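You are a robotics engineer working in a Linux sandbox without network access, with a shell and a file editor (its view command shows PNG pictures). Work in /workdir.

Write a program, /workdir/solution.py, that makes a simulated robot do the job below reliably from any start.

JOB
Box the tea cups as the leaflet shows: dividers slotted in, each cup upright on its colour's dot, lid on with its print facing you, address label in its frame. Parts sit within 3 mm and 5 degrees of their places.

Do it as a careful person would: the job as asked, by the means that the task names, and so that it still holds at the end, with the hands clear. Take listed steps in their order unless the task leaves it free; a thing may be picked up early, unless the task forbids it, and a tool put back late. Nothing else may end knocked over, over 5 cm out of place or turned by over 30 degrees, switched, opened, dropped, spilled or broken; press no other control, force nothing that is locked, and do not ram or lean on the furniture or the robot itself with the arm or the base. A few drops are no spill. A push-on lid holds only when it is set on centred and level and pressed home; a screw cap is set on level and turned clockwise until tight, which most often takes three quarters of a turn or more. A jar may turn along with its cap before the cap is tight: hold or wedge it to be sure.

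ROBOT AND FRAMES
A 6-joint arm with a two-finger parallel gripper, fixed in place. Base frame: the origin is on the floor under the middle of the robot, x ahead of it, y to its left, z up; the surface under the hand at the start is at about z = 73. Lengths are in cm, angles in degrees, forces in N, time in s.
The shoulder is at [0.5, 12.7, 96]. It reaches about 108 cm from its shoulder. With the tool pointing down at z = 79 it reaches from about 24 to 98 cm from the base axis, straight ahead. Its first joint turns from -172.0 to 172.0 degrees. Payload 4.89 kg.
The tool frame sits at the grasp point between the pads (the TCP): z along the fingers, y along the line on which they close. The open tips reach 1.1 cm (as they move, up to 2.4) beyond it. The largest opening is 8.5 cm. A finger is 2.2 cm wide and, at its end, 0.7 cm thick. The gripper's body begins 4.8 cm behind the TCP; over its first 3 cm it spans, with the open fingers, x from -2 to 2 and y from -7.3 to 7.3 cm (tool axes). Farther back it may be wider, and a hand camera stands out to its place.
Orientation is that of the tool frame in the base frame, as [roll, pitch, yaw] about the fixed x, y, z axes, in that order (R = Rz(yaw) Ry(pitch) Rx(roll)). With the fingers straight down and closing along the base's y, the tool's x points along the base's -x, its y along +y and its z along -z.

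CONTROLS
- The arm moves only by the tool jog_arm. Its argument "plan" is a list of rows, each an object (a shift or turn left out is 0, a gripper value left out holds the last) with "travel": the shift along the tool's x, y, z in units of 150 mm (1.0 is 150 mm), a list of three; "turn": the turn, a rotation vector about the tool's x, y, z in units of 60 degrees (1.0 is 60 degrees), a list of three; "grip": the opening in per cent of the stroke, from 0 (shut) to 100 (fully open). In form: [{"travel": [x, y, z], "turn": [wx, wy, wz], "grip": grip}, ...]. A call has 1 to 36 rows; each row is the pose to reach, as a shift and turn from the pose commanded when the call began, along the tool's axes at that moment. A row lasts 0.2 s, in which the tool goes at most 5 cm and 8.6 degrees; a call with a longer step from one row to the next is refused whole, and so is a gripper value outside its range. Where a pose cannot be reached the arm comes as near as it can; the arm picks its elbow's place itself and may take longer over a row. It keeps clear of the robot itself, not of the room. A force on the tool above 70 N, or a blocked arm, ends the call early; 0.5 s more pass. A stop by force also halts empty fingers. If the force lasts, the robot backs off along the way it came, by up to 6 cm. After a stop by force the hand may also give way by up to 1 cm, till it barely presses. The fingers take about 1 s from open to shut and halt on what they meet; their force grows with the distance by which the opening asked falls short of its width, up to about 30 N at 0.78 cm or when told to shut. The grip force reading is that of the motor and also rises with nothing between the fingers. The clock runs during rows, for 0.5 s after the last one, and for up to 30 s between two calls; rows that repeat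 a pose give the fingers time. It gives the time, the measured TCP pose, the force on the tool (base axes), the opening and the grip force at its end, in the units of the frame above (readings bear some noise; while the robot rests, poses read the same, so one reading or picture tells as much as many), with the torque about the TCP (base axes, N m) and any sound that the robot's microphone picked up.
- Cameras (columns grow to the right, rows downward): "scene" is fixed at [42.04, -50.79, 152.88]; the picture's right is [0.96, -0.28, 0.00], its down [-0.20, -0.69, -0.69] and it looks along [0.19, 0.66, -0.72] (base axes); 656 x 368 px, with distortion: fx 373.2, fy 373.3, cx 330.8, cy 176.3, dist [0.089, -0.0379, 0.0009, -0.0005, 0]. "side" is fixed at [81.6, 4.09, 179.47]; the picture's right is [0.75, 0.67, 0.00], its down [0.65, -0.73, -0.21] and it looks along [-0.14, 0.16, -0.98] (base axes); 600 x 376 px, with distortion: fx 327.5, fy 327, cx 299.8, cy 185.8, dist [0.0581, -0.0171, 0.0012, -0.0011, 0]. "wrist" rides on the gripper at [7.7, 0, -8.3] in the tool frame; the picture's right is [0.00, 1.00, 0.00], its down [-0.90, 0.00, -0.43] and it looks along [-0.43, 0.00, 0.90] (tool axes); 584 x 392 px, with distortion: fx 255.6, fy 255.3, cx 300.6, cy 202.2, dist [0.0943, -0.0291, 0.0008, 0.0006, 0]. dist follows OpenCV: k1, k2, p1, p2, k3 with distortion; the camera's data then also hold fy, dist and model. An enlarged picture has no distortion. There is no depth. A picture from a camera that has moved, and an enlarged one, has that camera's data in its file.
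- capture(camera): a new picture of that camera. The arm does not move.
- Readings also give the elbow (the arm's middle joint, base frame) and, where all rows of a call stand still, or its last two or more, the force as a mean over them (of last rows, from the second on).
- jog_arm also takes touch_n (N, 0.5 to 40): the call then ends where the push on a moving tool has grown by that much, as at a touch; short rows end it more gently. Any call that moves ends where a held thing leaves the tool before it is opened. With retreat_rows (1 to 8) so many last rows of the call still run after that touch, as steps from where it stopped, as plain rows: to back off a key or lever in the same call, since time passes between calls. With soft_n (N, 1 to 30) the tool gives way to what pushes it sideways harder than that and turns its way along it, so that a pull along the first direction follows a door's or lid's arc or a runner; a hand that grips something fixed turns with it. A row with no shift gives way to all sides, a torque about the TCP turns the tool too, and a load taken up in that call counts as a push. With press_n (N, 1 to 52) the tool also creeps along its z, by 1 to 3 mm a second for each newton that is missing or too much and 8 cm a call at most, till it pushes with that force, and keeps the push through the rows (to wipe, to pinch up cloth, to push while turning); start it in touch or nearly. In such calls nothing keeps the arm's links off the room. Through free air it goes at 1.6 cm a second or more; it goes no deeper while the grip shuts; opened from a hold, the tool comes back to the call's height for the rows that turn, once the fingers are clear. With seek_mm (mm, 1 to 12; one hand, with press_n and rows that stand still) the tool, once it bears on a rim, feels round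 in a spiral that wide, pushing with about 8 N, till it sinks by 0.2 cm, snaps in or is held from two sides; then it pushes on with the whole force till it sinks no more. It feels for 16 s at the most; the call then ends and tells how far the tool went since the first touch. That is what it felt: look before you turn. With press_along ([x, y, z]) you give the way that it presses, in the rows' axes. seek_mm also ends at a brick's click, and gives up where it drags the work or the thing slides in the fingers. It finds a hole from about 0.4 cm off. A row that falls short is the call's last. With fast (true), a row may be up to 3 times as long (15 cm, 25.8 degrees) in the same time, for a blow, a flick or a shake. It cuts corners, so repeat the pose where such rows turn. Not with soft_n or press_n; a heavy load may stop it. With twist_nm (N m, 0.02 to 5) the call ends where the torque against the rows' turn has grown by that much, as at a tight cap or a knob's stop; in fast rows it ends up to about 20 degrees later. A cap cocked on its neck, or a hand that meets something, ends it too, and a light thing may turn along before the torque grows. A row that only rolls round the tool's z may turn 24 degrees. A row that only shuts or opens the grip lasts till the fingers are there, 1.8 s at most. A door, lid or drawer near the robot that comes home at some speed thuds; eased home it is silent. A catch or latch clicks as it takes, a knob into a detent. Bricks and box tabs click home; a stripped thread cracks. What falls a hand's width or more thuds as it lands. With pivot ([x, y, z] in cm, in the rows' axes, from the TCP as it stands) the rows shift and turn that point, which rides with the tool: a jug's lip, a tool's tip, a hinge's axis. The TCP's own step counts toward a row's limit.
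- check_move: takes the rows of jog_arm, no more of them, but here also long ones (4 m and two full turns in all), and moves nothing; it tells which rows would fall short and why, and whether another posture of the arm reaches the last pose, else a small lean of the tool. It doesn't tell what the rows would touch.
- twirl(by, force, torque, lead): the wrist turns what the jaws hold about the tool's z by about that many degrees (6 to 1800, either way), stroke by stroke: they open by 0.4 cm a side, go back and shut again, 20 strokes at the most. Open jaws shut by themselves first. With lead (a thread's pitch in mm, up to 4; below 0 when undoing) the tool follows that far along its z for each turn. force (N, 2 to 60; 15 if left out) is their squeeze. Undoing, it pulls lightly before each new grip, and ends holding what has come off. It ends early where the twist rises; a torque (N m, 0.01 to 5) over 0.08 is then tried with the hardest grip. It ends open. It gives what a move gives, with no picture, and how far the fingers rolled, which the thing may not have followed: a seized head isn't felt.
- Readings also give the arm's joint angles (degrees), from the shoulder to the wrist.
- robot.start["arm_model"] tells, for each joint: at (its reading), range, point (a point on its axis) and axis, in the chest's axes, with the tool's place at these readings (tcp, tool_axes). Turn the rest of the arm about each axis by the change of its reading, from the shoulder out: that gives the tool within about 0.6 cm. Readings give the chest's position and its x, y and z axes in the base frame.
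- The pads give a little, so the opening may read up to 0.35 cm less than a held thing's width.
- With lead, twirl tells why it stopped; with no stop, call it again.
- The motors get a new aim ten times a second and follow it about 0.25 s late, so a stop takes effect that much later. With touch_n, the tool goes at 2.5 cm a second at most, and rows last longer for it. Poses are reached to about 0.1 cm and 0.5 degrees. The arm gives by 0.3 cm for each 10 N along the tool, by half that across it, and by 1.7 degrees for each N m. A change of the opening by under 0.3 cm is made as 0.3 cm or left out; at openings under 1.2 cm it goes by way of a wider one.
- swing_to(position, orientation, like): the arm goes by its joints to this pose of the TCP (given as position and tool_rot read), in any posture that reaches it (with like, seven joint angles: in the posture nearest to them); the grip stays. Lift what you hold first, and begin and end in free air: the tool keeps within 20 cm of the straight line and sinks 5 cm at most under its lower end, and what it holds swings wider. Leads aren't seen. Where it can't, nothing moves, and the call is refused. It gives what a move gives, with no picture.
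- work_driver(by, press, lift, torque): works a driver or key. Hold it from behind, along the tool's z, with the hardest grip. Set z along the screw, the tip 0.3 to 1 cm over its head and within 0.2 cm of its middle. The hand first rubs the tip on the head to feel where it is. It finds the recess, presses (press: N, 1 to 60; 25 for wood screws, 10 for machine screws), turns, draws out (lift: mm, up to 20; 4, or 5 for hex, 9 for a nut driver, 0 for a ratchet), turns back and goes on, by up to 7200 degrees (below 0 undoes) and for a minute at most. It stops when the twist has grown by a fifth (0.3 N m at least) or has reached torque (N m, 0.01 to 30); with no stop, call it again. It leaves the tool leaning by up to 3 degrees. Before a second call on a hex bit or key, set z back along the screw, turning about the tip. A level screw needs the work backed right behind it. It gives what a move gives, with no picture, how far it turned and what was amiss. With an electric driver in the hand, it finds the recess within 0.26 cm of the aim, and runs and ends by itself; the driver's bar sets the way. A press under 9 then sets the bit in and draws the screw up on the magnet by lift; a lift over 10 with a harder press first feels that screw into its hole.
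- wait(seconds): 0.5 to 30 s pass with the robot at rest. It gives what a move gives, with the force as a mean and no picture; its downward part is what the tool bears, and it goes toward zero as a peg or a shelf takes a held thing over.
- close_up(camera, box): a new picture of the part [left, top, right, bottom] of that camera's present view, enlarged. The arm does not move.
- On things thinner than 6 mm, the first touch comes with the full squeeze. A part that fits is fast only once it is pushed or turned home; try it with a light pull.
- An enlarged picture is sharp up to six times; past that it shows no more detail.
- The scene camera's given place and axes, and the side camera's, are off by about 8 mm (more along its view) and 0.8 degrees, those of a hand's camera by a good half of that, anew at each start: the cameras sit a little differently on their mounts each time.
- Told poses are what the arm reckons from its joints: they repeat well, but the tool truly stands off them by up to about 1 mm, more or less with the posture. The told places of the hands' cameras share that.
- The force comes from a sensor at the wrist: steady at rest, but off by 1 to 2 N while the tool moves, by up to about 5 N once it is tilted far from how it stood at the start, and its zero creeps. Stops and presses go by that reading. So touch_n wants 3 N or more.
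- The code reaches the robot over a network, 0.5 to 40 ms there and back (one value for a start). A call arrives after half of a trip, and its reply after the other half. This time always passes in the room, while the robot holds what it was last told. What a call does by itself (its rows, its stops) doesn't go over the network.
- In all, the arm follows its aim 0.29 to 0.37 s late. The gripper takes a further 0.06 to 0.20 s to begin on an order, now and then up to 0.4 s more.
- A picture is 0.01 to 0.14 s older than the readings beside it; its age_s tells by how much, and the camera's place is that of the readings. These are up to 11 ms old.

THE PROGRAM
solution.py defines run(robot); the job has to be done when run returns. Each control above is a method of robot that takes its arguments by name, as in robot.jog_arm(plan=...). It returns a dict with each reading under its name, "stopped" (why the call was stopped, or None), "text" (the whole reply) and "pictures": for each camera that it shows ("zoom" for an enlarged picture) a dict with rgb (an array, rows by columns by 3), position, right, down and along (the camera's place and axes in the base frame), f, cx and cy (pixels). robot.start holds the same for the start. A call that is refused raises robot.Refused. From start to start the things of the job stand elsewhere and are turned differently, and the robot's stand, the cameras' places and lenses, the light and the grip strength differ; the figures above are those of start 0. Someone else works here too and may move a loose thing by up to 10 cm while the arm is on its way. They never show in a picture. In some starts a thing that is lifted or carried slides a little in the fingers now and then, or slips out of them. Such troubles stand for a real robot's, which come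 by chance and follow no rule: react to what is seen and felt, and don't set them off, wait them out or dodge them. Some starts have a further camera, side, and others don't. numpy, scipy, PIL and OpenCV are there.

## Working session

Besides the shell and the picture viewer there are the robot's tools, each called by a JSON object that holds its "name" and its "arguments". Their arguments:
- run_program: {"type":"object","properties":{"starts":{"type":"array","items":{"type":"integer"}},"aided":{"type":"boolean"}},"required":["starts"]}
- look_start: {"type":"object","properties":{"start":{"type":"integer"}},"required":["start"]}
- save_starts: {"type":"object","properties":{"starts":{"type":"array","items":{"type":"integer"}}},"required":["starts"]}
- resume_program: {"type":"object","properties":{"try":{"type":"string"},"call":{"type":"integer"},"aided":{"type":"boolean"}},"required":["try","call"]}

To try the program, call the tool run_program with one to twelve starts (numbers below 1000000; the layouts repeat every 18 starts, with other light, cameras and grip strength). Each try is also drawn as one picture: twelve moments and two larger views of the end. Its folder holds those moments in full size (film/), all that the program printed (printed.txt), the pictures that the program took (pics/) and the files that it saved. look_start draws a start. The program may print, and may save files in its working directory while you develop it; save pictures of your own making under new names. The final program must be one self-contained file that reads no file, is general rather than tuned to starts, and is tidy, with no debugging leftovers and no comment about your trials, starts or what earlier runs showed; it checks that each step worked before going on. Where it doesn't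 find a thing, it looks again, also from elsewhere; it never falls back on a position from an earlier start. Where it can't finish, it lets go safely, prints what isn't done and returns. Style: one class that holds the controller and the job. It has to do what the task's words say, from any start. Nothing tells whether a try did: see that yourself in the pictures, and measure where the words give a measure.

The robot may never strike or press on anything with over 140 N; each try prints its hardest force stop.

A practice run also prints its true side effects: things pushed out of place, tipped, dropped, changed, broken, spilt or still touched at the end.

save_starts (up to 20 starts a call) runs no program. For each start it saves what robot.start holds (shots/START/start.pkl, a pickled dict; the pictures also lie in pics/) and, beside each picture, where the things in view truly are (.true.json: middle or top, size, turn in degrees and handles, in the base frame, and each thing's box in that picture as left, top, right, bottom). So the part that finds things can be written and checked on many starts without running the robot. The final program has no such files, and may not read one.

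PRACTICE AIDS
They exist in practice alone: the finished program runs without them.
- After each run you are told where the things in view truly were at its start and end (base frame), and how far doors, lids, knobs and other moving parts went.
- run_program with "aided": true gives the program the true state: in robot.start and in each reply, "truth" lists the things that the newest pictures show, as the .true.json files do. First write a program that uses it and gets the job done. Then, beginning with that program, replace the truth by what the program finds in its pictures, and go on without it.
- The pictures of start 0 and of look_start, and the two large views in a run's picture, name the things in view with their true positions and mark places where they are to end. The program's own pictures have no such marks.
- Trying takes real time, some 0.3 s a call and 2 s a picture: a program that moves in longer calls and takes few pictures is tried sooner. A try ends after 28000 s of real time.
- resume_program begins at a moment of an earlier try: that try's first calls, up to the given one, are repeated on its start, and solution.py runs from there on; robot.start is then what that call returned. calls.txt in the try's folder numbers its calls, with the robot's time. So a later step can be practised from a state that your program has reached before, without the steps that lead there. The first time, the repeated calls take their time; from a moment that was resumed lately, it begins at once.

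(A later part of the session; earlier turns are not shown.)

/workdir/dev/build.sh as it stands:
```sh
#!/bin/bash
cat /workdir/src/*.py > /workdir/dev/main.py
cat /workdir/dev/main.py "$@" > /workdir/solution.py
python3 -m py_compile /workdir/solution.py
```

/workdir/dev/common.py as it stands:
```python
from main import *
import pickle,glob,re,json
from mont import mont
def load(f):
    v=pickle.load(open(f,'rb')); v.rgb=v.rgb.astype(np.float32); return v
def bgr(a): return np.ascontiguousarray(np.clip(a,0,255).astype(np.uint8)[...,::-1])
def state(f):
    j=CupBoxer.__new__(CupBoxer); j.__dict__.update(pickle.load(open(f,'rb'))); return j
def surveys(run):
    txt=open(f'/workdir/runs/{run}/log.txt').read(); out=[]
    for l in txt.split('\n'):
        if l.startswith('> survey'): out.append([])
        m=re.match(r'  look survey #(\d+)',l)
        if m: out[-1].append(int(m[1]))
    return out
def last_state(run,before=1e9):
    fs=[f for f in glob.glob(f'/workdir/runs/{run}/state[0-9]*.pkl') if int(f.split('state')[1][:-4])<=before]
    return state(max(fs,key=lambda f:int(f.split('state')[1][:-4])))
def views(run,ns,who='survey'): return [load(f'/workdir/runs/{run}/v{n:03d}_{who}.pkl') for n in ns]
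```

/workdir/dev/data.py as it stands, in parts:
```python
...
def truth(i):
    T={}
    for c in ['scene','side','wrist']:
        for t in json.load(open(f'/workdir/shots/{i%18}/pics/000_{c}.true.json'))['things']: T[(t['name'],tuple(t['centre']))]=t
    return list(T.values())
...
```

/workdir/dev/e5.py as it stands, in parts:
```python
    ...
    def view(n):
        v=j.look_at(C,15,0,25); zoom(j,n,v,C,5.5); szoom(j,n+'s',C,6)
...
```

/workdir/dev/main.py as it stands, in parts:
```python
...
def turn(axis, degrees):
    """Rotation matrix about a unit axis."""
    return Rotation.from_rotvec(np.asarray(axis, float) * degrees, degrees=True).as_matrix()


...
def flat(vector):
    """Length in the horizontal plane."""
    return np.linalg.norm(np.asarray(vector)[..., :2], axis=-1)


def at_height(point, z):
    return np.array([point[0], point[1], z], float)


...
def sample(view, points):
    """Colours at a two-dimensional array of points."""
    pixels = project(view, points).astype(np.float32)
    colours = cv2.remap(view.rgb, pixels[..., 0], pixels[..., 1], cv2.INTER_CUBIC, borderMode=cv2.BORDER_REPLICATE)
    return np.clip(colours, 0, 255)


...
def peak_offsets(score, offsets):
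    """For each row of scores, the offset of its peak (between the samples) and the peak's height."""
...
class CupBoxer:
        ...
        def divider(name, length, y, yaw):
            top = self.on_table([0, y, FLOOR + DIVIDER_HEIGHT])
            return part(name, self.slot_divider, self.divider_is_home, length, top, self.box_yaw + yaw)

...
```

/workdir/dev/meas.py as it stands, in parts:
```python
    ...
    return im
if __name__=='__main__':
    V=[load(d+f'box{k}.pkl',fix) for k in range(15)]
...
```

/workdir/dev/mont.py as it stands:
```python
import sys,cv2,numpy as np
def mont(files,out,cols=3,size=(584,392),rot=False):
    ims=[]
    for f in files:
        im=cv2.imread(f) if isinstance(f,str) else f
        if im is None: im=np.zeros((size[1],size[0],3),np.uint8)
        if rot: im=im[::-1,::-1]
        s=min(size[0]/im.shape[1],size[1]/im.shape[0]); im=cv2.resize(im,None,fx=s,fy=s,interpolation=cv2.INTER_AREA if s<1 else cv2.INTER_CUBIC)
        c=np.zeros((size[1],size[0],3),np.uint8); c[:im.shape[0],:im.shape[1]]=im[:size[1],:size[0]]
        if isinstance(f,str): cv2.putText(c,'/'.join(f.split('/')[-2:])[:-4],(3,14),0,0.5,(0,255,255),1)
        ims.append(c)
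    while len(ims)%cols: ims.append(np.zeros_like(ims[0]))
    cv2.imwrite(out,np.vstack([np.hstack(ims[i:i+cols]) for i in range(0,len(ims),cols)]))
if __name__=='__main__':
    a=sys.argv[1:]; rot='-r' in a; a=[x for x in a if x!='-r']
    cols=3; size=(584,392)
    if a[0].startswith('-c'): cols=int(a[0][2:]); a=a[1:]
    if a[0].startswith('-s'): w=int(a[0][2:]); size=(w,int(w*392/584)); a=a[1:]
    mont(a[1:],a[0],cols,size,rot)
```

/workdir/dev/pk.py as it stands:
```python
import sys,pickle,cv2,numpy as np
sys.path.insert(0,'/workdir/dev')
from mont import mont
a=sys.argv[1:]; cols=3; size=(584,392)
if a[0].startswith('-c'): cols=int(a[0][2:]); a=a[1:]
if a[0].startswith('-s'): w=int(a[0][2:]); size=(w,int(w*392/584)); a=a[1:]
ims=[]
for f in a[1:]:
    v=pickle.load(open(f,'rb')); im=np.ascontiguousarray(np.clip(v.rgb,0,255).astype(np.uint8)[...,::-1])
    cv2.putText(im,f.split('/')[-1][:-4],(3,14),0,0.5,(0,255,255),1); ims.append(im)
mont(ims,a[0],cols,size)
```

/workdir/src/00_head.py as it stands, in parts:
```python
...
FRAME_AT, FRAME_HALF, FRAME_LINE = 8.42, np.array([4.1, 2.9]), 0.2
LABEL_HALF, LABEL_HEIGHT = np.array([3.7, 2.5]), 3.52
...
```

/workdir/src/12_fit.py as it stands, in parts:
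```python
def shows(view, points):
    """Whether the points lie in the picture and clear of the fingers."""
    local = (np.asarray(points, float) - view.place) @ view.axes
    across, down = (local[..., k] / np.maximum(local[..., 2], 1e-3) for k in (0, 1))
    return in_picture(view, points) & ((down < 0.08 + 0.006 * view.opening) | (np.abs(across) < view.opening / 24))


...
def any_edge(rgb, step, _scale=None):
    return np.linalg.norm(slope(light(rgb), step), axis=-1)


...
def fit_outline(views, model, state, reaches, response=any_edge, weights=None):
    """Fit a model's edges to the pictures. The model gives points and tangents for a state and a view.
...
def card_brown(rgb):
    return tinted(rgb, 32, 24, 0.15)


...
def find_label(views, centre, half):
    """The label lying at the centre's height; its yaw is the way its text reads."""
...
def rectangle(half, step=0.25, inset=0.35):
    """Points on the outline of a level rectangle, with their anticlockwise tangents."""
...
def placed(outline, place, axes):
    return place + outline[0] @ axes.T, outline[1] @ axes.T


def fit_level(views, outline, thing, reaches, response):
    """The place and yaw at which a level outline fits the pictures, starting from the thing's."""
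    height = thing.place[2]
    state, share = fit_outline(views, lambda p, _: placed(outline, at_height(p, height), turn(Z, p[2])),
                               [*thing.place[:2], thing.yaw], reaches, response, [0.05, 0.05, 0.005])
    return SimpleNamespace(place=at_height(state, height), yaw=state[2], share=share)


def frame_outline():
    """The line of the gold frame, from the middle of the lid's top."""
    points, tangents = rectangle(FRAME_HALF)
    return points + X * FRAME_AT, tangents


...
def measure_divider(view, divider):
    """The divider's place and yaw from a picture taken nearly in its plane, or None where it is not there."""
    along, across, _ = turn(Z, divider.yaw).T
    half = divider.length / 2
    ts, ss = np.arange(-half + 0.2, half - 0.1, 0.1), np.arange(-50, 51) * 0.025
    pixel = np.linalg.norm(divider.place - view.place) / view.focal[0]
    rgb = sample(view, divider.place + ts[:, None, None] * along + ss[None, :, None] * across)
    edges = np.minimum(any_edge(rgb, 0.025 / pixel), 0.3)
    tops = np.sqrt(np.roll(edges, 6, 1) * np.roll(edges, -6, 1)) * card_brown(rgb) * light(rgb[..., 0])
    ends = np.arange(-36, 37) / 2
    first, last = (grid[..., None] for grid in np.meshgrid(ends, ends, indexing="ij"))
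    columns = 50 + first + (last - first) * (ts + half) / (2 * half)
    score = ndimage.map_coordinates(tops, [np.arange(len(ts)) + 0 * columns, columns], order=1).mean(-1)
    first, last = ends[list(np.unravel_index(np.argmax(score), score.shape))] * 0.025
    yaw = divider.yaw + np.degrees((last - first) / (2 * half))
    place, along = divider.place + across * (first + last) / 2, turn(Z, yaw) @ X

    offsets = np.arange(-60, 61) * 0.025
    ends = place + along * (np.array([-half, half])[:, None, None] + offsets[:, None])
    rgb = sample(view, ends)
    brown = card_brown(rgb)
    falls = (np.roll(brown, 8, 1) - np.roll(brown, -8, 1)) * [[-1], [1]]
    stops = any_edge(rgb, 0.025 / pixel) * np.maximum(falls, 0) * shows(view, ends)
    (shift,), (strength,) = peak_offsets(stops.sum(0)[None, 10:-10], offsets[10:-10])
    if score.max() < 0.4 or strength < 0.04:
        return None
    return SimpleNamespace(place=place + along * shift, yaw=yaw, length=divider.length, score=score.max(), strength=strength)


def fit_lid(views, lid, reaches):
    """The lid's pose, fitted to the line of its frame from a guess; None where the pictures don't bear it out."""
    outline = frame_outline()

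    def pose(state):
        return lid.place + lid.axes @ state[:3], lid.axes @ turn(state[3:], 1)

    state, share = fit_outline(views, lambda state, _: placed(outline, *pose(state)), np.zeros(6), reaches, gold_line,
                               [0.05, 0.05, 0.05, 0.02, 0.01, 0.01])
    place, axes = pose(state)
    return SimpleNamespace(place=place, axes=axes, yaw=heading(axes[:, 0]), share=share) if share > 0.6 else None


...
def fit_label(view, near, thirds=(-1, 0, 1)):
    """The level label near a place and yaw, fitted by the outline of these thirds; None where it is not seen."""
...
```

```bash
cd /workdir && python3 - <<'E'
import re
p='src/12_fit.py'; s=open(p).read()
old=s[s.index('def fit_level('):s.index('def frame_outline')]
new='''def fit_level(views, outline, thing, reaches, response):
    """The place and yaw at which a level outline fits the pictures, starting from the thing's; its size may give a little."""
    height = thing.place[2]
    state, share = fit_outline(views, lambda p, _: placed(outline, at_height(p, height), turn(Z, p[2]) * p[3]),
                               [*thing.place[:2], thing.yaw, 1], reaches, response, [0.05, 0.05, 0.005, 5])
    return SimpleNamespace(place=at_height(state, height), yaw=state[2], share=share * (abs(state[3] - 1) < 0.04))


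'''
s=s.replace(old,new); open(p,'w').write(s)
E
dev/build.sh; cat > dev/t1.py <<'E'
from common import *
import sys
for run in ['035_start24','036_start28']+['033_start%d'%k for k in (18,19,21,22,24,25,26,27,28,29)]:
    j=last_state(run); o=[]
    for f in sorted(glob.glob(f'/workdir/runs/{run}/v*label*.pkl')):
        v=load(f); fr=j.frame()
        if 'take' in f:
            lp=j.label.place.copy(); lp[2]=j.table+LABEL_HEIGHT
            l=fit_label(v,find_label([v],lp,12),(-1,0)); o.append('T%s'%(l and (l.place[:2]-j.box[:2]).round(2).tolist()+[round(float(l.share),2)]))
            continue
        frame=fit_level([v], rectangle(FRAME_HALF), fr, (0.5, 0.25, 0.12), gold_line)
        l=fit_label(v,fr,(1,)) if 'lay' in f else fit_label(v,find_label([v],fr.place,7))
        o.append('%s%.2f/%s'%('l' if 'lay' in f else 'O',frame.share,l and '%.2f(%.2f)'%(l.share,flat(l.place-frame.place))))
    print(run,*o[:14])
E
cd dev && python3 t1.py
```

```text
035_start24 T[3.54, -35.17, 1.0] l1.00/1.00(0.12) l1.00/1.00(0.02) O1.00/1.00(0.03) O1.00/1.00(0.03) O1.00/1.00(0.03)
036_start28 T[3.54, -35.17, 1.0] l1.00/1.00(0.12) l1.00/1.00(0.16) l1.00/1.00(0.11) O1.00/1.00(0.10) O1.00/1.00(0.10) O1.00/1.00(0.10)
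033_start18 T[3.5, -35.18, 1.0] l1.00/1.00(0.21) l0.98/1.00(0.06) O1.00/1.00(0.03) O1.00/1.00(0.02) O1.00/1.00(0.02)
033_start19 T[3.55, -35.2, 1.0] l1.00/1.00(0.09) O1.00/1.00(0.10) O1.00/1.00(0.10) O1.00/1.00(0.10)
033_start21 T[3.53, -35.18, 1.0] l1.00/1.00(0.19) l1.00/1.00(0.09) O1.00/1.00(0.06) O1.00/1.00(0.06) O1.00/1.00(0.05)
033_start22 T[3.5, -35.19, 1.0] l0.98/1.00(0.14) l1.00/1.00(0.13) l1.00/1.00(0.16) l1.00/1.00(0.05) O1.00/1.00(0.07) O1.00/1.00(0.07) O1.00/1.00(0.07)
033_start24 T[3.56, -35.14, 1.0] l1.00/None l1.00/None l1.00/None l1.00/None l1.00/None l1.00/None l0.93/None l0.93/None O1.00/None l1.00/None l1.00/None l1.00/None l1.00/None
033_start25 T[3.51, -35.19, 1.0] l1.00/1.00(0.44) l1.00/1.00(0.10) O1.00/1.00(0.05) O1.00/1.00(0.05) O1.00/1.00(0.05)
033_start26 T[3.54, -35.15, 1.0] l1.00/1.00(0.05) O0.87/None l1.00/1.00(0.17) l1.00/1.00(0.18) l0.98/1.00(0.12) O1.00/1.00(0.06) O1.00/1.00(0.06) O1.00/1.00(0.06)
033_start27 T[3.48, -35.18, 1.0] l0.98/1.00(0.16) l0.98/1.00(0.12) O1.00/1.00(0.13) O1.00/1.00(0.13) O1.00/1.00(0.12)Traceback (most recent call last):
  File "/workdir/dev/t1.py", line 8, in <module>
    lp=j.label.place.copy(); lp[2]=j.table+LABEL_HEIGHT
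       ^^^^^^^^^^^^^
AttributeError: 'NoneType' object has no attribute 'place'
```

```bash
cd /workdir && grep -n "slot_divider\|measure_divider\|!!\|divider_is_home" runs/033_start20/log.txt | cut -c1-200; awk '/> slot_divider/{n++} n==5' runs/033_start20/log.txt | cut -c1-190 | head -50
```

```text
58:> slot_divider 25.00 [72.47, -27.99, 78.24] 90.04 #36
60:  look slot_divider #38
61:  = measure_divider {place=[55.0, -21.95, 77.42] yaw=90.00 length=25.00 score=1.21 strength=0.35}
77:> divider_is_home 25.00 [72.47, -27.99, 78.24] 90.04 #48
90:< divider_is_home True
91:> slot_divider 10.30 [72.47, -35.34, 78.24] 0.04 #52
93:  look slot_divider #54
94:  = measure_divider {place=[67.51, -51.94, 77.42] yaw=-90.00 length=10.30 score=1.28 strength=0.56}
110:> divider_is_home 10.30 [72.47, -35.34, 78.24] 0.04 #64
123:< divider_is_home True
124:> slot_divider 10.30 [72.47, -30.44, 78.24] 0.04 #68
126:  look slot_divider #70
127:  = measure_divider {place=[72.02, -51.83, 77.42] yaw=-90.00 length=10.30 score=1.24 strength=0.28}
148:> divider_is_home 10.30 [72.47, -30.44, 78.24] 0.04 #83
161:< divider_is_home True
162:> slot_divider 10.30 [72.47, -25.54, 78.24] 0.04 #87
164:  look slot_divider #89
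165:  = measure_divider {place=[76.55, -51.97, 77.42] yaw=-90.14 length=10.30 score=1.05 strength=0.57}
182:> divider_is_home 10.30 [72.47, -25.54, 78.24] 0.04 #100
195:< divider_is_home True
196:> slot_divider 10.30 [72.46, -20.64, 78.24] 0.04 #104
198:  look slot_divider #106
199:  = measure_divider {place=[81.0, -51.38, 77.42] yaw=-89.72 length=10.30 score=0.97 strength=0.33}
313:!! slide_in a divider does not go into its place
314:!! slot_divider a divider does not go into its place
328:> divider_is_home 10.30 [72.46, -20.64, 78.24] 0.04 #195
335:< divider_is_home False
368:> slot_divider 10.30 [72.46, -20.64, 78.24] 0.04 #213
370:  look slot_divider #215
371:  = measure_divider {place=[81.01, -51.51, 77.42] yaw=-89.24 length=10.30 score=1.03 strength=0.45}
485:!! slide_in a divider does not go into its place
486:!! slot_divider a divider does not go into its place
500:> divider_is_home 10.30 [72.46, -20.64, 78.24] 0.04 #304
507:< divider_is_home False
554:> slot_divider 10.30 [72.46, -20.64, 78.24] 0.04 #336
556:  look slot_divider #338
557:  = measure_divider {place=[81.05, -51.69, 77.42] yaw=-89.72 length=10.30 score=1.03 strength=0.35}
661:!! slide_in a divider does not go into its place
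662:!! slot_divider a divider does not go into its place
676:> divider_is_home 10.30 [72.46, -20.64, 78.24] 0.04 #417
683:< divider_is_home False
716:> slot_divider 10.30 [72.46, -20.64, 78.24] 0.04 #435
718:  look slot_divider #437
719:  = measure_divider {place=[81.03, -51.71, 77.42] yaw=-89.51 length=10.30 score=0.95 strength=0.40}
833:!! slide_in a divider does not go into its place
834:!! slot_divider a divider does not go into its place
848:> divider_is_home 10.30 [72.46, -20.64, 78.24] 0.04 #526
855:< divider_is_home False
902:> slot_divider 10.30 [72.46, -20.64, 78.24] 0.04 #558
904:  look slot_divider #560
905:  = measure_divider {place=[81.02, -52.01, 77.42] yaw=-89.44 length=10.30 score=1.03 strength=0.39}
1016:!! slide_in a divider does not go into its place
1017:!! slot_divider a divider does not go into its place
1031:> divider_is_home 10.30 [72.46, -20.64, 78.24] 0.04 #646
1038:< divider_is_home False
> slot_divider 10.30 [72.46, -20.64, 78.24] 0.04 #104
    #105 t 227.9 24  [79.73, -50.86, 84.57] [179.9, -2.8, 89.9] F [0.8, 0.3, 0.3] M [-0.05, 0.14, 0.01] o 8.52 0.0 
  look slot_divider #106
  = measure_divider {place=[81.0, -51.38, 77.42] yaw=-89.72 length=10.30 score=0.97 strength=0.33}
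    #107 t 229.6 5  [80.97, -49.16, 81.17] [179.9, 0.0, 90.1] F [0.2, -0.3, 0.8] M [0.03, 0.04, 0.01] o 1.8 0.1 
> lower [80.99, -49.18, 78.13] #107
    #108 t 231.7 7 {'touch_n': 5} [80.95, -49.15, 78.11] [179.9, 0.0, 90.1] F [-0.2, -0.2, 0.5] M [0.01, -0.01, 0.01] o 1.8 0.0 
< lower -0.02
    #109 t 233.6 3  [80.95, -49.15, 78.11] [179.9, 0.0, 90.1] F [0.04, -0.31, 0.64] M [0.05, 0.02, 0.01] o 0.27 16.8 
    #110 t 241.6 36  [71.66, -24.27, 86.4] [179.9, -0.1, 168.3] F [0.4, 0.3, -0.5] M [-0.05, 0.06, 0.01] o 0.27 16.8 
    #111 t 243.7 7  [70.24, -20.61, 84.4] [179.8, 0.0, 180.0] F [0.2, 0.1, 0.9] M [-0.01, 0.04, -0.01] o 0.27 17.4 
> slide_in [70.26, -20.64, 78.95] R[180.0, 0.0, -180.0] 2.70 #111
    #112 t 244.8 2  [70.24, -20.62, 84.42] [179.8, 0.0, 180.0] F [0.3, -0.3, 0.6] M [0.03, 0.04, 0.0] o 0.27 17.0 
    #113 t 245.9 2  [70.24, -20.6, 84.42] [-179.5, 0.0, 180.0] F [-0.3, 0.1, 0.5] M [-0.03, -0.03, 0.0] o 0.27 17.1 
    #114 t 247.0 2  [70.31, -20.68, 84.43] [179.8, 0.0, 180.0] F [0.2, 0.1, 0.3] M [-0.02, 0.03, 0.01] o 0.27 17.4 
> lower [70.26, -20.64, 78.8] #114
    #115 t 249.1 19 {'touch_n': 4} [70.31, -20.68, 82.78] [179.8, 0.0, 180.0] F [-0.4, -0.9, 0.4] M [0.11, -0.06, 0.0] o 0.27 16.8 stopped in row 8: the force on the tool changed by as much 
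< lower 3.98
    #116 t 250.4 3  [70.31, -20.68, 83.57] [179.8, 0.0, 180.0] F [-0.3, -0.5, -0.6] M [0.05, -0.04, -0.01] o 0.27 17.2 
    #117 t 251.5 2  [70.24, -20.59, 83.58] [179.8, 0.0, 180.0] F [-0.4, -0.8, -0.3] M [0.11, -0.05, -0.01] o 0.27 17.0 
    #118 t 252.6 2  [70.21, -20.41, 83.6] [-179.5, 0.0, 180.0] F [-0.2, -0.5, 0.2] M [0.05, -0.04, -0.01] o 0.27 17.1 
    #119 t 253.7 2  [70.3, -20.62, 83.58] [179.8, 0.0, -180.0] F [-0.5, -0.2, -0.2] M [0.03, -0.07, 0.0] o 0.27 16.7 
> lower [70.26, -20.54, 78.8] #119
    #120 t 255.2 16 {'touch_n': 4} [70.3, -20.61, 82.75] [179.8, -0.1, -180.0] F [0.1, -0.5, 0.0] M [0.06, 0.03, 0.0] o 0.27 17.6 stopped in row 5: the force on the tool changed by as much a
< lower 3.95
    #121 t 256.5 3  [70.27, -20.58, 83.58] [179.8, 0.0, -180.0] F [-0.2, -0.1, -0.5] M [0.0, -0.03, -0.01] o 0.27 17.7 
    #122 t 257.6 2  [70.26, -20.73, 83.56] [179.8, 0.0, -180.0] F [0.0, 0.3, -0.3] M [-0.06, 0.0, 0.0] o 0.27 16.9 
    #123 t 258.7 2  [70.25, -20.72, 83.55] [-179.9, 0.3, -179.5] F [-0.1, -0.3, -0.5] M [0.04, -0.01, 0.0] o 0.27 16.7 
    #124 t 259.8 2  [70.26, -20.72, 83.56] [-179.8, -0.4, -180.0] F [0.1, -0.2, -0.2] M [0.02, 0.02, 0.0] o 0.27 17.1 
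> lower [70.26, -20.74, 78.8] #124
    #125 t 261.4 16 {'touch_n': 4} [70.26, -20.71, 82.76] [-179.8, -0.4, -180.0] F [0.4, -0.2, 0.8] M [0.0, 0.05, 0.01] o 0.27 17.5 stopped in row 5: the force on the tool changed by as much
< lower 3.96
    #126 t 262.7 3  [70.25, -20.7, 83.54] [-179.8, -0.4, -180.0] F [0.1, -0.4, 0.0] M [0.04, 0.01, -0.01] o 0.27 17.3 
    #127 t 263.8 2  [70.16, -20.65, 83.55] [179.8, 0.0, 180.0] F [0.0, -0.5, 0.1] M [0.05, 0.0, 0.0] o 0.27 17.2 
    #128 t 264.9 2  [70.05, -20.69, 83.56] [-179.9, 0.3, -180.0] F [0.3, 0.0, 0.0] M [-0.01, 0.04, 0.01] o 0.27 16.7 
    #129 t 266.0 2  [70.12, -20.59, 83.56] [179.8, -0.1, 180.0] F [0.2, -0.3, 0.7] M [0.03, 0.04, 0.0] o 0.27 16.4 
> lower [70.12, -20.64, 78.8] #129
    #130 t 267.6 16 {'touch_n': 4} [70.14, -20.61, 82.67] [179.8, 0.0, 180.0] F [-0.6, -0.7, 1.1] M [0.07, -0.1, 0.0] o 0.27 17.2 stopped in row 5: the force on the tool changed by as much a
< lower 3.87
    #131 t 268.9 3  [70.14, -20.62, 83.43] [179.8, 0.0, 180.0] F [-0.4, 0.2, -0.3] M [-0.03, -0.04, -0.01] o 0.27 17.3 
    #132 t 270.0 2  [70.36, -20.67, 83.47] [179.8, 0.0, 180.0] F [0.2, -0.1, -0.2] M [0.0, 0.04, 0.01] o 0.27 16.8 
    #133 t 271.1 2  [70.41, -20.6, 83.45] [-179.5, 0.0, 180.0] F [0.2, 0.0, -0.1] M [-0.02, 0.04, 0.0] o 0.27 17.3 
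    #134 t 272.2 2  [70.48, -20.71, 83.45] [179.8, 0.0, 180.0] F [0.1, 0.0, -0.1] M [-0.02, 0.03, 0.01] o 0.27 16.8 
> lower [70.4, -20.64, 78.8] #134
    #135 t 273.8 16 {'touch_n': 4} [70.42, -20.65, 82.65] [179.8, 0.0, 180.0] F [-0.1, -0.6, 0.7] M [0.07, -0.01, 0.01] o 0.27 17.1 stopped in row 5: the force on the tool changed by as much
< lower 3.85
    #136 t 275.1 3  [70.43, -20.65, 83.53] [179.8, 0.0, 180.0] F [0.1, -0.4, -0.5] M [0.04, 0.02, -0.01] o 0.27 17.5 
    #137 t 276.2 2  [70.26, -20.66, 83.47] [179.8, 0.0, -179.5] F [0.5, -0.6, -0.6] M [0.07, 0.06, 0.0] o 0.27 17.5 
    #138 t 277.3 2  [70.27, -20.65, 83.48] [-179.8, -0.4, -179.5] F [0.6, -0.2, -0.6] M [0.01, 0.09, 0.0] o 0.27 17.1 
    #139 t 278.4 2  [70.25, -20.65, 83.48] [-179.9, 0.4, -179.5] F [-0.3, 0.1, 0.3] M [-0.04, -0.04, -0.01] o 0.27 17.0 
```

```bash
cd /workdir && ls runs/033_start20 | grep -v "^v[0-9]" | head -30; sed -n 1,57p runs/033_start20/log.txt | grep -v "^    #" | cut -c1-200; python3 dev/pk.py -c3 -s584 v/m.png runs/033_start20/v{054,070,089,106,215,560}_slot_divider.pkl
```

```text
calls.txt
film
film.png
log.txt
pics
printed.txt
solution.py
state104.pkl
state213.pkl
state336.pkl
state36.pkl
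state435.pkl
state52.pkl
state558.pkl
state68.pkl
state87.pkl
> find_box #0
  look find_box #2
  look calibrate #4
  look calibrate #6
  look calibrate #8
  look calibrate #10
  look calibrate #12
  look calibrate #14
  look calibrate #16
  look calibrate #18
  look calibrate #20
< [72.47, -27.99, 74.24] 0.04 [ 0.17 -0.04  0.4  -0.28  0.14  0.49] [0.98 1.   1.02] ['green', 'blue', 'white', 'red', 'yellow', 'white', 'red', 'yellow', 'green', 'blue']
> survey #20
  look survey #22
  look survey #24
  look survey #26
  look survey #28
  look survey #30
  look survey #32
  look survey #34
  look survey #36
   < {place=[53.66, 6.21, 79.14] axis=[0.0, 0.0, 1.0] colour=yellow share=0.94 score=0.91}
   < {place=[77.3, 0.43, 79.14] axis=[0.0, 0.0, 1.0] colour=white share=0.92 score=0.91}
   < {place=[50.05, -8.43, 79.14] axis=[0.0, 0.0, 1.0] colour=blue share=0.83 score=0.90}
   < {place=[50.1, -18.18, 79.14] axis=[0.0, 0.0, 1.0] colour=green share=0.69 score=0.88}
   < {place=[80.01, -9.78, 79.14] axis=[0.0, 0.0, 1.0] colour=yellow share=0.80 score=0.88}
   < {place=[61.16, -30.77, 79.14] axis=[0.0, 0.0, 1.0] colour=green share=0.70 score=0.86}
   < {place=[72.93, -6.65, 79.14] axis=[0.0, 0.0, 1.0] colour=blue share=0.84 score=0.85}
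   < {place=[62.51, -23.25, 79.14] axis=[0.0, 0.0, 1.0] colour=red share=0.69 score=0.83}
   < {place=[90.18, 1.22, 79.14] axis=[0.0, 0.0, 1.0] colour=white share=0.92 score=0.83}
   < {place=[66.23, 6.67, 79.14] axis=[0.0, 0.0, 1.0] colour=red share=0.92 score=0.83}
   < {place=[55.03, -22.11, 77.42] yaw=90.00 length=25.00 score=0.82}
   < {place=[67.51, -51.87, 77.42] yaw=90.00 length=10.30 score=0.83}
   < {place=[71.95, -51.87, 77.42] yaw=90.00 length=10.30 score=0.82}
   < {place=[76.51, -51.99, 77.42] yaw=90.00 length=10.30 score=0.82}
   < {place=[80.95, -51.87, 77.42] yaw=90.00 length=10.30 score=0.75}
   < {place=[56.97, -56.49, 79.84] yaw=264.00 score=1.60 axes=R[0.0, 0.0, -96.0]}
   < {place=[76.12, -63.24, 76.59] yaw=0.00 score=1.05}
   < {place=[84.41, -27.78, 73.44] yaw=-1.00 score=0.82}
```

View /workdir/v/m.png

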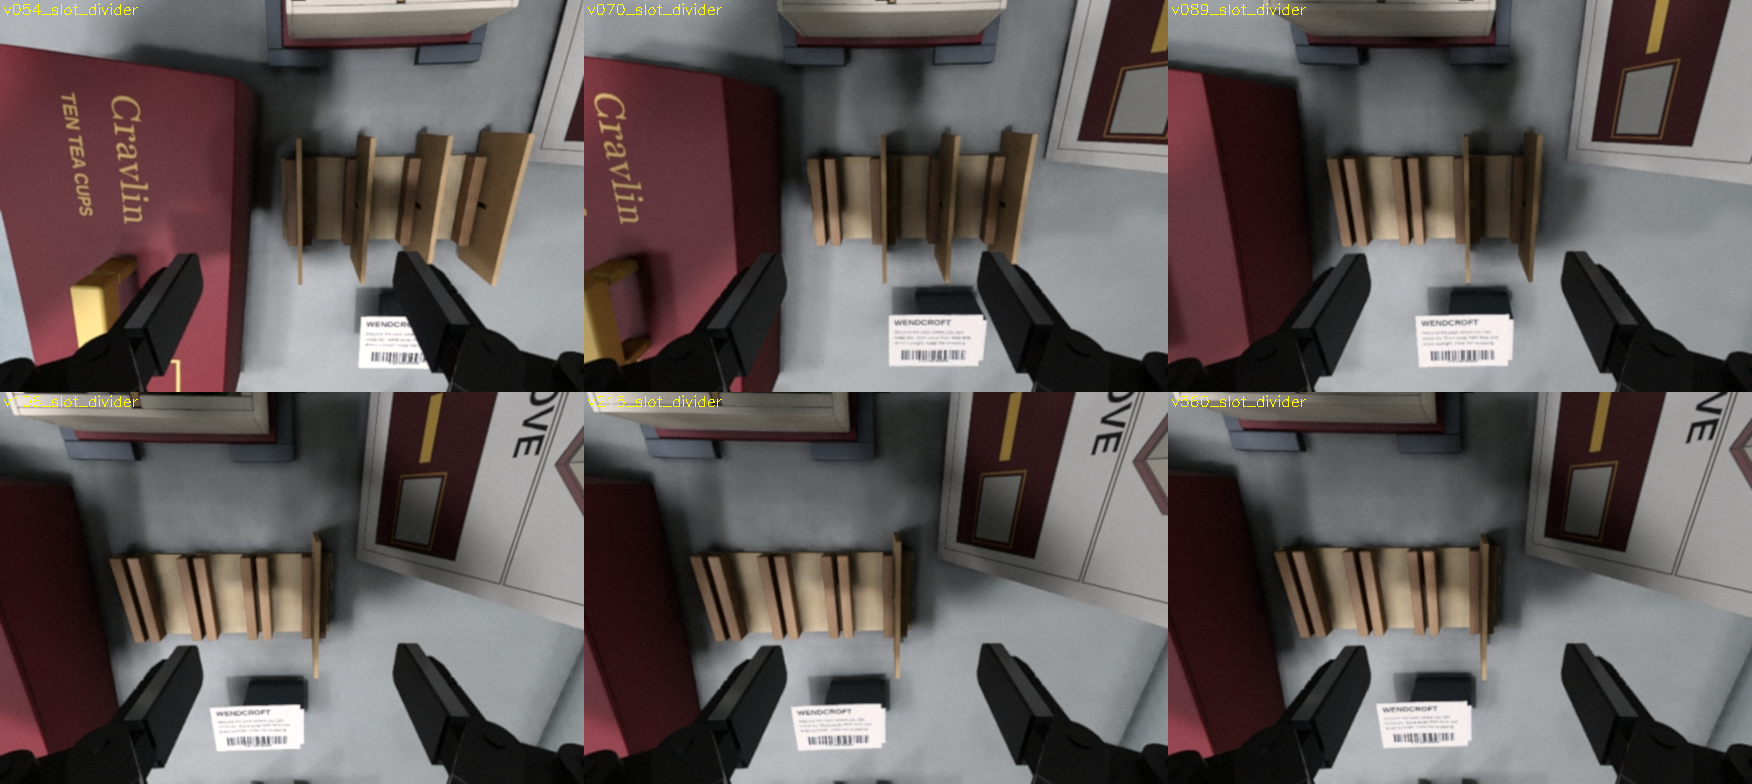

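```bash
cd /workdir && cat dev/data.py | head -40; ls shots | head -30; python3 -c "
import json,glob
f=sorted(glob.glob('shots/2/pics/*.true.json'))[0]; d=json.load(open(f)); print(type(d)); 
for t in (d if isinstance(d,list) else d.get('things',d)): print(str(t)[:200])
" | head -30
```

```text
from main import *
import pickle,json,glob
from mont import mont
def truth(i):
    T={}
    for c in ['scene','side','wrist']:
        for t in json.load(open(f'/workdir/shots/{i%18}/pics/000_{c}.true.json'))['things']: T[(t['name'],tuple(t['centre']))]=t
    return list(T.values())
def sets():
    for f in sorted(glob.glob('/workdir/runs/*/data.pkl')):
        i=int(f.split('start')[1].split('/')[0]); st,V=pickle.load(open(f,'rb'))
        j=CupBoxer.__new__(CupBoxer); j.__dict__.update(st)
        for v in V.values(): v.rgb=v.rgb.astype(np.float32); v.opening=8.5
        g=np.median(np.concatenate([(v.rgb/(v.rgb.mean(-1,keepdims=True)+1))[::4,::4].reshape(-1,3) for v in V.values()]),0)
        for v in V.values(): v.rgb=(v.rgb/g).astype(np.float32)
        yield i,j,V,truth(i)
def bgr(a): return np.ascontiguousarray(np.clip(a,0,255).astype(np.uint8)[...,::-1])
0
1
10
11
12
13
14
15
16
17
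2
3
4
5
6
7
8
9
<class 'dict'>
{'name': 'long divider', 'centre': [55.0, -22.0, 75.5], 'size': [25.0, 0.3, 4.0], 'yaw': -90.0, 'tilt': 0, 'foot_top_z': [73.5, 77.4], 'box': [283, 164, 321, 235]}
{'name': 'short divider', 'centre': [67.5, -52.0, 75.5], 'size': [10.3, 0.3, 4.0], 'yaw': -90.0, 'tilt': 0, 'foot_top_z': [73.5, 77.5], 'box': [383, 244, 408, 285]}
{'name': 'short divider', 'centre': [72.0, -52.0, 75.5], 'size': [10.3, 0.3, 4.0], 'yaw': -90.0, 'tilt': 0, 'foot_top_z': [73.5, 77.5], 'box': [398, 238, 423, 277]}
{'name': 'short divider', 'centre': [76.5, -52.0, 75.5], 'size': [10.3, 0.3, 4.0], 'yaw': -90.0, 'tilt': 0, 'foot_top_z': [73.5, 77.5], 'box': [413, 232, 438, 271]}
{'name': 'short divider', 'centre': [81.0, -52.0, 75.5], 'size': [10.3, 0.3, 4.0], 'yaw': -90.0, 'tilt': 0, 'foot_top_z': [73.5, 77.5], 'box': [427, 225, 454, 264]}
{'name': 'blue tea cup', 'centre': [50.1, -8.4, 76.1], 'size': [4.2, 4.0, 6.2], 'yaw': -44.0, 'tilt': 0, 'foot_top_z': [73.0, 79.2], 'box': [258, 157, 275, 181]}
{'name': 'green tea cup', 'centre': [50.2, -18.2, 76.1], 'size': [4.2, 4.0, 6.2], 'yaw': -105.0, 'tilt': 0, 'foot_top_z': [73.0, 79.2], 'box': [272, 180, 288, 204]}
{'name': 'yellow tea cup', 'centre': [53.7, 6.2, 76.1], 'size': [4.2, 4.0, 6.2], 'yaw': 135.0, 'tilt': 0, 'foot_top_z': [73.0, 79.2], 'box': [253, 123, 268, 146]}
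{'name': 'red tea cup', 'centre': [62.6, -23.2, 76.1], 'size': [4.2, 4.0, 6.2], 'yaw': -176.0, 'tilt': 0, 'foot_top_z': [73.0, 79.2], 'box': [320, 178, 335, 202]}
{'name': 'white tea cup', 'centre': [77.3, 0.5, 76.1], 'size': [4.2, 4.0, 6.2], 'yaw': -9.0, 'tilt': 0, 'foot_top_z': [73.0, 79.2], 'box': [330, 111, 344, 132]}
{'name': 'yellow tea cup', 'centre': [80.1, -9.7, 76.1], 'size': [4.2, 4.0, 6.2], 'yaw': -166.0, 'tilt': 0, 'foot_top_z': [73.0, 79.2], 'box': [352, 129, 367, 151]}
{'name': 'red tea cup', 'centre': [66.3, 6.7, 76.1], 'size': [4.2, 4.0, 6.2], 'yaw': 167.0, 'tilt': 0, 'foot_top_z': [73.0, 79.2], 'box': [290, 110, 304, 133]}
{'name': 'white tea cup', 'centre': [90.2, 1.2, 76.1], 'size': [4.2, 4.0, 6.2], 'yaw': -26.0, 'tilt': 0, 'foot_top_z': [73.0, 79.2], 'box': [365, 98, 379, 120]}
{'name': 'blue tea cup', 'centre': [73.0, -6.6, 76.1], 'size': [4.2, 4.0, 6.2], 'yaw': -89.0, 'tilt': 0, 'foot_top_z': [73.0, 79.2], 'box': [328, 129, 341, 152]}
{'name': 'green tea cup', 'centre': [61.2, -30.7, 76.1], 'size': [4.2, 4.0, 6.2], 'yaw': -73.0, 'tilt': 0, 'foot_top_z': [73.0, 79.2], 'box': [328, 198, 343, 222]}
{'name': 'gift box lid', 'centre': [57.1, -56.4, 77.8], 'size': [26.6, 11.9, 9.6], 'yaw': -97.0, 'tilt': 0, 'foot_top_z': [73.0, 82.6], 'box': [326, 235, 417, 360]}
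```

```bash
cd /workdir/dev && cat > dv.py <<'E'
from common import *
from data import truth
def cases():
    for d in sorted(glob.glob('/workdir/runs/0[23]*_start*')):
        if not os.path.exists(d+'/log.txt'): continue
        i=int(d.split('start')[1]); T=[t for t in truth(i) if 'divider' in t['name'] and 'rack' not in t['name']]; used=set()
        txt=open(d+'/log.txt').read()
        for m in re.finditer(r'look slot_divider #(\d+)\n  = measure_divider \{place=\[(.*?)\] yaw=(\S+) length=(\S+)',txt):
            f=d+'/v%03d_slot_divider.pkl'%int(m[1])
            if not os.path.exists(f): continue
            p=np.array(eval(m[2])); t=min(T,key=lambda t:flat(p-t['centre'])); k=tuple(t['centre'])
            if k in used or flat(p-k)>1: continue
            used.add(k)
            yield f,SimpleNamespace(place=p,yaw=float(m[3]),length=float(m[4])),np.array(k)
import os
if __name__=='__main__':
    ims=[];rows=[]
    for f,d,t in cases():
        v=load(f); along,across,_=turn(Z,d.yaw).T; half=d.length/2
        tp=at_height(t,d.place[2]); err=(d.place-tp)@along; cam=-(v.place-tp)@along-half
        rows.append((d.length,cam,err))
        if d.length<20 and (abs(err)>0.13 or len(ims)<3):
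            c=d.place+along*((tp-d.place)@along)
            g=c+np.arange(-7,7,0.025)[None,:,None]*along+np.arange(-0.8,0.8,0.025)[:,None,None]*across
            im=bgr(sample(v,g))
            for s in (-half,half): x=int((s+7)/0.025); im[:12,x]=(0,255,255); im[-12:,x]=(0,255,255)
            cv2.putText(im,'%s %.2f %.1f'%(f.split('/')[3][4:]+f[-21:-17],err,cam),(150,12),0,0.45,(0,255,255),1); ims.append(im)
    r=np.array(rows)
    for L in (25,10.3):
        q=r[r[:,0]==L]; print(L,len(q),'cam',q[:,1].min().round(1),q[:,1].max().round(1),'err',q[:,2].mean().round(3),q[:,2].std().round(3),np.sort(q[:,2]).round(2))
    ims=ims[:30]; ims+=[ims[0]*0]*(len(ims)%2)
    cv2.imwrite('/workdir/v/m.png',np.hstack([np.vstack(ims[:len(ims)//2]),np.vstack(ims[len(ims)//2:])]))
E
python3 dv.py
```

```text
25 18 cam -4.9 -3.8 err 0.08 0.081 [-0.07 -0.06 -0.02  0.05  0.05  0.06  0.06  0.06  0.06  0.06  0.09  0.12
  0.12  0.13  0.13  0.15  0.17  0.28]
10.3 72 cam 0.5 3.1 err -0.041 0.11 [-0.62 -0.39 -0.32 -0.32 -0.17 -0.17 -0.15 -0.12 -0.12 -0.11 -0.1  -0.09
 -0.09 -0.08 -0.08 -0.08 -0.07 -0.06 -0.06 -0.06 -0.05 -0.05 -0.05 -0.05
 -0.05 -0.04 -0.04 -0.04 -0.04 -0.03 -0.03 -0.03 -0.03 -0.02 -0.02 -0.01
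 -0.01 -0.01 -0.01 -0.    0.    0.    0.    0.    0.    0.    0.    0.01
  0.01  0.01  0.01  0.02  0.02  0.02  0.03  0.03  0.03  0.03  0.04  0.04
  0.04  0.04  0.04  0.05  0.05  0.05  0.05  0.05  0.06  0.06  0.07  0.08]
```

View /workdir/v/m.png

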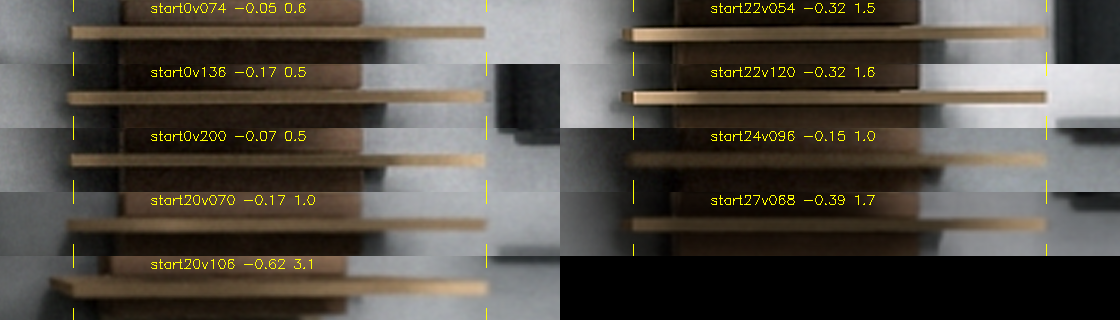

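```bash
cd /workdir && python3 - <<'E'
p='src/12_fit.py'; s=open(p).read()
old=s[s.index("    offsets = np.arange(-60, 61) * 0.025\n"):s.index('def fit_lid(')]
new='''    # An end whose face the camera sees looks longer than it is, so only the other ends count.
    offsets = np.arange(-60, 61) * 0.025
    sides = np.array([[side] for side in (-1, 1) if side * (view.place - place) @ along < half])
    ends = place + along * (sides * half + offsets)[..., None]
    rgb = sample(view, ends)
    brown = card_brown(rgb)
    falls = (np.roll(brown, 8, 1) - np.roll(brown, -8, 1)) * sides
    stops = any_edge(rgb, 0.025 / pixel) * np.maximum(falls, 0) * shows(view, ends)
    (shift,), (strength,) = peak_offsets(stops.sum(0)[None, 10:-10], offsets[10:-10])
    if score.max() < 0.4 or strength < 0.04:
        return None
    return SimpleNamespace(place=place + along * shift, yaw=yaw, length=divider.length, score=score.max(), strength=strength)


'''
s=s.replace(old,new); open(p,'w').write(s)
E
dev/build.sh; cd dev; cat > t2.py <<'E'
from dv import *
rows=[];rng=np.random.default_rng(0)
for f,d,t in cases():
    v=load(f); along,across,_=turn(Z,d.yaw).T
    tp=at_height(t,d.place[2]); d.place=d.place+along*rng.uniform(-.3,.3)
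    m=measure_divider(v,d)
    if m is None: print('none',f); continue
    rows.append((d.length,(m.place-tp)@along,(m.place-tp)@across,m.strength))
    if abs(rows[-1][1])>0.15: print(f[14:],np.round(rows[-1],2))
r=np.array(rows)
for L in (25,10.3):
    q=r[r[:,0]==L]; print(L,len(q),'err',q[:,1].mean().round(3),q[:,1].std().round(3),np.sort(q[:,1]).round(2),'across',q[:,2].std().round(3),'str',np.sort(q[:,3])[:6].round(2))
E
python3 t2.py
```

```text
022_start0/v038_slot_divider.pkl [ 2.5e+01  2.6e-01 -2.0e-02  4.1e-01]
033_start21/v038_slot_divider.pkl [25.    0.17  0.04  0.36]
033_start25/v097_slot_divider.pkl [10.3   0.29 -0.1   0.23]
033_start26/v052_slot_divider.pkl [10.3   0.17  0.04  0.24]
033_start29/v052_slot_divider.pkl [1.03e+01 2.00e-01 1.00e-02 2.30e-01]
25 18 err 0.079 0.077 [-0.07 -0.06 -0.01  0.05  0.05  0.05  0.06  0.06  0.06  0.07  0.11  0.12
  0.12  0.12  0.13  0.13  0.17  0.26] across 0.044 str [0.13 0.16 0.24 0.25 0.27 0.3 ]
10.3 72 err 0.029 0.071 [-0.09 -0.09 -0.08 -0.07 -0.06 -0.06 -0.05 -0.04 -0.04 -0.04 -0.03 -0.03
 -0.03 -0.03 -0.02 -0.02 -0.02 -0.02 -0.01 -0.01 -0.01 -0.01 -0.01 -0.01
 -0.01 -0.01 -0.01 -0.    0.    0.    0.    0.    0.01  0.01  0.01  0.01
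  0.01  0.01  0.01  0.01  0.01  0.02  0.02  0.02  0.02  0.02  0.04  0.06
  0.06  0.07  0.07  0.07  0.07  0.08  0.08  0.08  0.08  0.09  0.09  0.1
  0.1   0.11  0.11  0.12  0.13  0.13  0.14  0.14  0.14  0.17  0.2   0.29] across 0.046 str [0.07 0.07 0.07 0.08 0.08 0.08]
```

```bash
cd /workdir && cat runs/033_start23/printed.txt; grep -n -B12 "!! take_cup" runs/033_start23/log.txt | cut -c1-210 | head -48; ls runs/033_start23 | grep take_cup | tr '\n' ' '
```

```text
!! take_cup #146 a white cup is not where it was seen
!! not home cup_is_home #150
!! take_cup #264 a blue cup is not where it was seen
!! not home cup_is_home #268
!! take_cup #288 a blue cup is not where it was seen
!! not home cup_is_home #292
!! take_cup #326 a blue cup is not where it was seen
!! not home cup_is_home #330
!! take_cup #350 a blue cup is not where it was seen
!! not home cup_is_home #354
!! take_cup #388 a blue cup is not where it was seen
!! not home cup_is_home #392
Stopped: a blue cup is not where it was seen. Not done: cup 10 (blue), the lid, the label.
284-< cup_is_home True
285-> pack_cup 2 #142
286-> take_cup {place=[56.53, 39.02, 79.15] axis=[0.0, 0.0, 1.0] colour=white share=0.97 score=0.89} #142
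287-> plan_cup_grip {place=[56.53, 39.02, 79.15] axis=[0.0, 0.0, 1.0] colour=white share=0.97 score=0.89} #142
288-< plan_cup_grip R[-180.0, 0.0, 155.0]
289-    #143 t 301.9 9  [56.49, 39.06, 88.46] [-180.0, 0.1, 155.0] F [0.2, -0.5, 0.6] M [0.06, -0.01, 0.0] o 6.05 0.1 
290-  look take_cup #144
291-> note_cups view [56.53, 39.02, 79.15] #144
292-< note_cups {place=[56.57, 39.02, 79.15] axis=[0.0, 0.0, 1.0] colour=white share=0.71 score=0.77}
293-    #145 t 303.2 3  [56.53, 39.07, 83.96] [-180.0, 0.1, 155.0] F [0.0, -0.4, 1.4] M [0.04, -0.01, 0.01] o 6.05 0.1 
294-  look take_cup #146
295-> note_cups view [56.57, 39.02, 79.15] #146
296:!! take_cup a white cup is not where it was seen
--
558-< cup_is_home True
559-> pack_cup 9 #260
560-> take_cup {place=[90.74, 52.51, 79.15] axis=[0.0, 0.0, 1.0] colour=blue share=0.68 score=0.77} #260
561-> plan_cup_grip {place=[90.74, 52.51, 79.15] axis=[0.0, 0.0, 1.0] colour=blue share=0.68 score=0.77} #260
562-< plan_cup_grip R[153.0, 27.0, 112.0]
563-    #261 t 536.8 15  [89.99, 52.77, 87.5] [153.0, 27.3, 111.9] F [-0.3, 0.2, 0.9] M [0.01, -0.03, 0.01] o 6.05 0.1 
564-  look take_cup #262
565-> note_cups view [90.74, 52.51, 79.15] #262
566-< note_cups {place=[90.81, 52.49, 79.15] axis=[0.0, 0.0, 1.0] colour=blue share=0.98 score=0.87}
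567-    #263 t 538.0 3  [90.06, 52.71, 83.02] [153.0, 27.3, 111.9] F [-0.2, 0.6, 1.1] M [-0.01, 0.02, -0.01] o 6.05 0.0 
568-  look take_cup #264
569-> note_cups view [90.81, 52.49, 79.15] #264
570:!! take_cup a blue cup is not where it was seen
--
612-   < {place=[78.96, 25.93, 73.45] yaw=2.00 score=0.81}
613-> pack_cup 9 #284
614-> take_cup {place=[90.72, 52.5, 79.15] axis=[0.0, 0.0, 1.0] colour=blue share=0.65 score=0.78} #284
615-> plan_cup_grip {place=[90.72, 52.5, 79.15] axis=[0.0, 0.0, 1.0] colour=blue share=0.65 score=0.78} #284
616-< plan_cup_grip R[153.0, 27.0, 112.0]
617-    #285 t 585.1 24  [89.96, 52.71, 87.54] [153.1, 27.2, 112.0] F [-0.6, 0.4, 0.6] M [-0.03, -0.07, 0.01] o 6.05 0.0 
618-  look take_cup #286
619-> note_cups view [90.72, 52.5, 79.15] #286
620-< note_cups {place=[90.81, 52.49, 79.15] axis=[0.0, 0.0, 1.0] colour=blue share=0.94 score=0.87}
621-    #287 t 586.3 3  [90.0, 52.78, 83.04] [153.0, 27.2, 112.0] F [-0.5, 0.3, 0.4] M [-0.02, -0.06, 0.02] o 6.05 0.0 
622-  look take_cup #288
623-> note_cups view [90.81, 52.49, 79.15] #288
624:!! take_cup a blue cup is not where it was seen
--
678-   < {place=[78.96, 25.93, 73.45] yaw=2.00 score=0.81}
679-> pack_cup 9 #322
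680-> take_cup {place=[90.79, 52.62, 79.15] axis=[0.0, 0.0, 1.0] colour=blue share=0.58 score=0.67} #322
681-> plan_cup_grip {place=[90.79, 52.62, 79.15] axis=[0.0, 0.0, 1.0] colour=blue share=0.58 score=0.67} #322
682-< plan_cup_grip R[153.0, 27.0, 112.0]
683-    #323 t 656.3 14  [90.13, 52.78, 87.5] [152.8, 27.2, 111.5] F [-0.8, 0.2, 0.7] M [-0.01, -0.1, 0.04] o 6.05 0.0 
v116_take_cup.pkl v118_take_cup.pkl v130_take_cup.pkl v132_take_cup.pkl v144_take_cup.pkl v146_take_cup.pkl v168_take_cup.pkl v170_take_cup.pkl v181_take_cup.pkl v183_take_cup.pkl v195_take_cup.pkl v197_take_cup.pkl v208_take_cup.pkl v210_take_cup.pkl v222_take_cup.pkl v224_take_cup.pkl v236_take_cup.pkl v238_take_cup.pkl v249_take_cup.pkl v251_take_cup.pkl v262_take_cup.pkl v264_take_cup.pkl v286_take_cup.pkl v288_take_cup.pkl v324_take_cup.pkl v326_take_cup.pkl v348_take_cup.pkl v350_take_cup.pkl v386_take_cup.pkl v388_take_cup.pkl 
```

```bash
cd /workdir && grep -B3 "!! take_cup a .* not where" runs/033_start*/log.txt | grep "note_cups view" | cut -c1-120; fs=$(for r in 18 23 28 29; do for n in $(grep "take_cup.*not where" runs/033_start$r/printed.txt | sed 's/.*#\([0-9]*\).*/\1/' | head -2); do echo runs/033_start$r/v${n}_take_cup.pkl; done; done); echo $fs; grep -h "not home" runs/033_start21/printed.txt; python3 dev/pk.py -c3 -s584 v/m.png $fs $(ls runs/033_start21/v181*)
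```

```text
runs/033_start18/log.txt-> note_cups view [57.42, 20.87, 79.05] #212
runs/033_start23/log.txt-> note_cups view [56.57, 39.02, 79.15] #146
runs/033_start23/log.txt-> note_cups view [90.81, 52.49, 79.15] #264
runs/033_start23/log.txt-> note_cups view [90.81, 52.49, 79.15] #288
runs/033_start23/log.txt-> note_cups view [90.81, 52.49, 79.15] #326
runs/033_start23/log.txt-> note_cups view [90.8, 52.52, 79.15] #350
runs/033_start23/log.txt-> note_cups view [90.81, 52.5, 79.15] #388
runs/033_start28/log.txt-> note_cups view [68.7, 52.39, 79.2] #146
runs/033_start29/log.txt-> note_cups view [65.05, 24.22, 79.14] #115
runs/033_start18/v212_take_cup.pkl runs/033_start23/v146_take_cup.pkl runs/033_start23/v264_take_cup.pkl runs/033_start28/v146_take_cup.pkl runs/033_start29/v115_take_cup.pkl
!! not home cup_is_home #181
```

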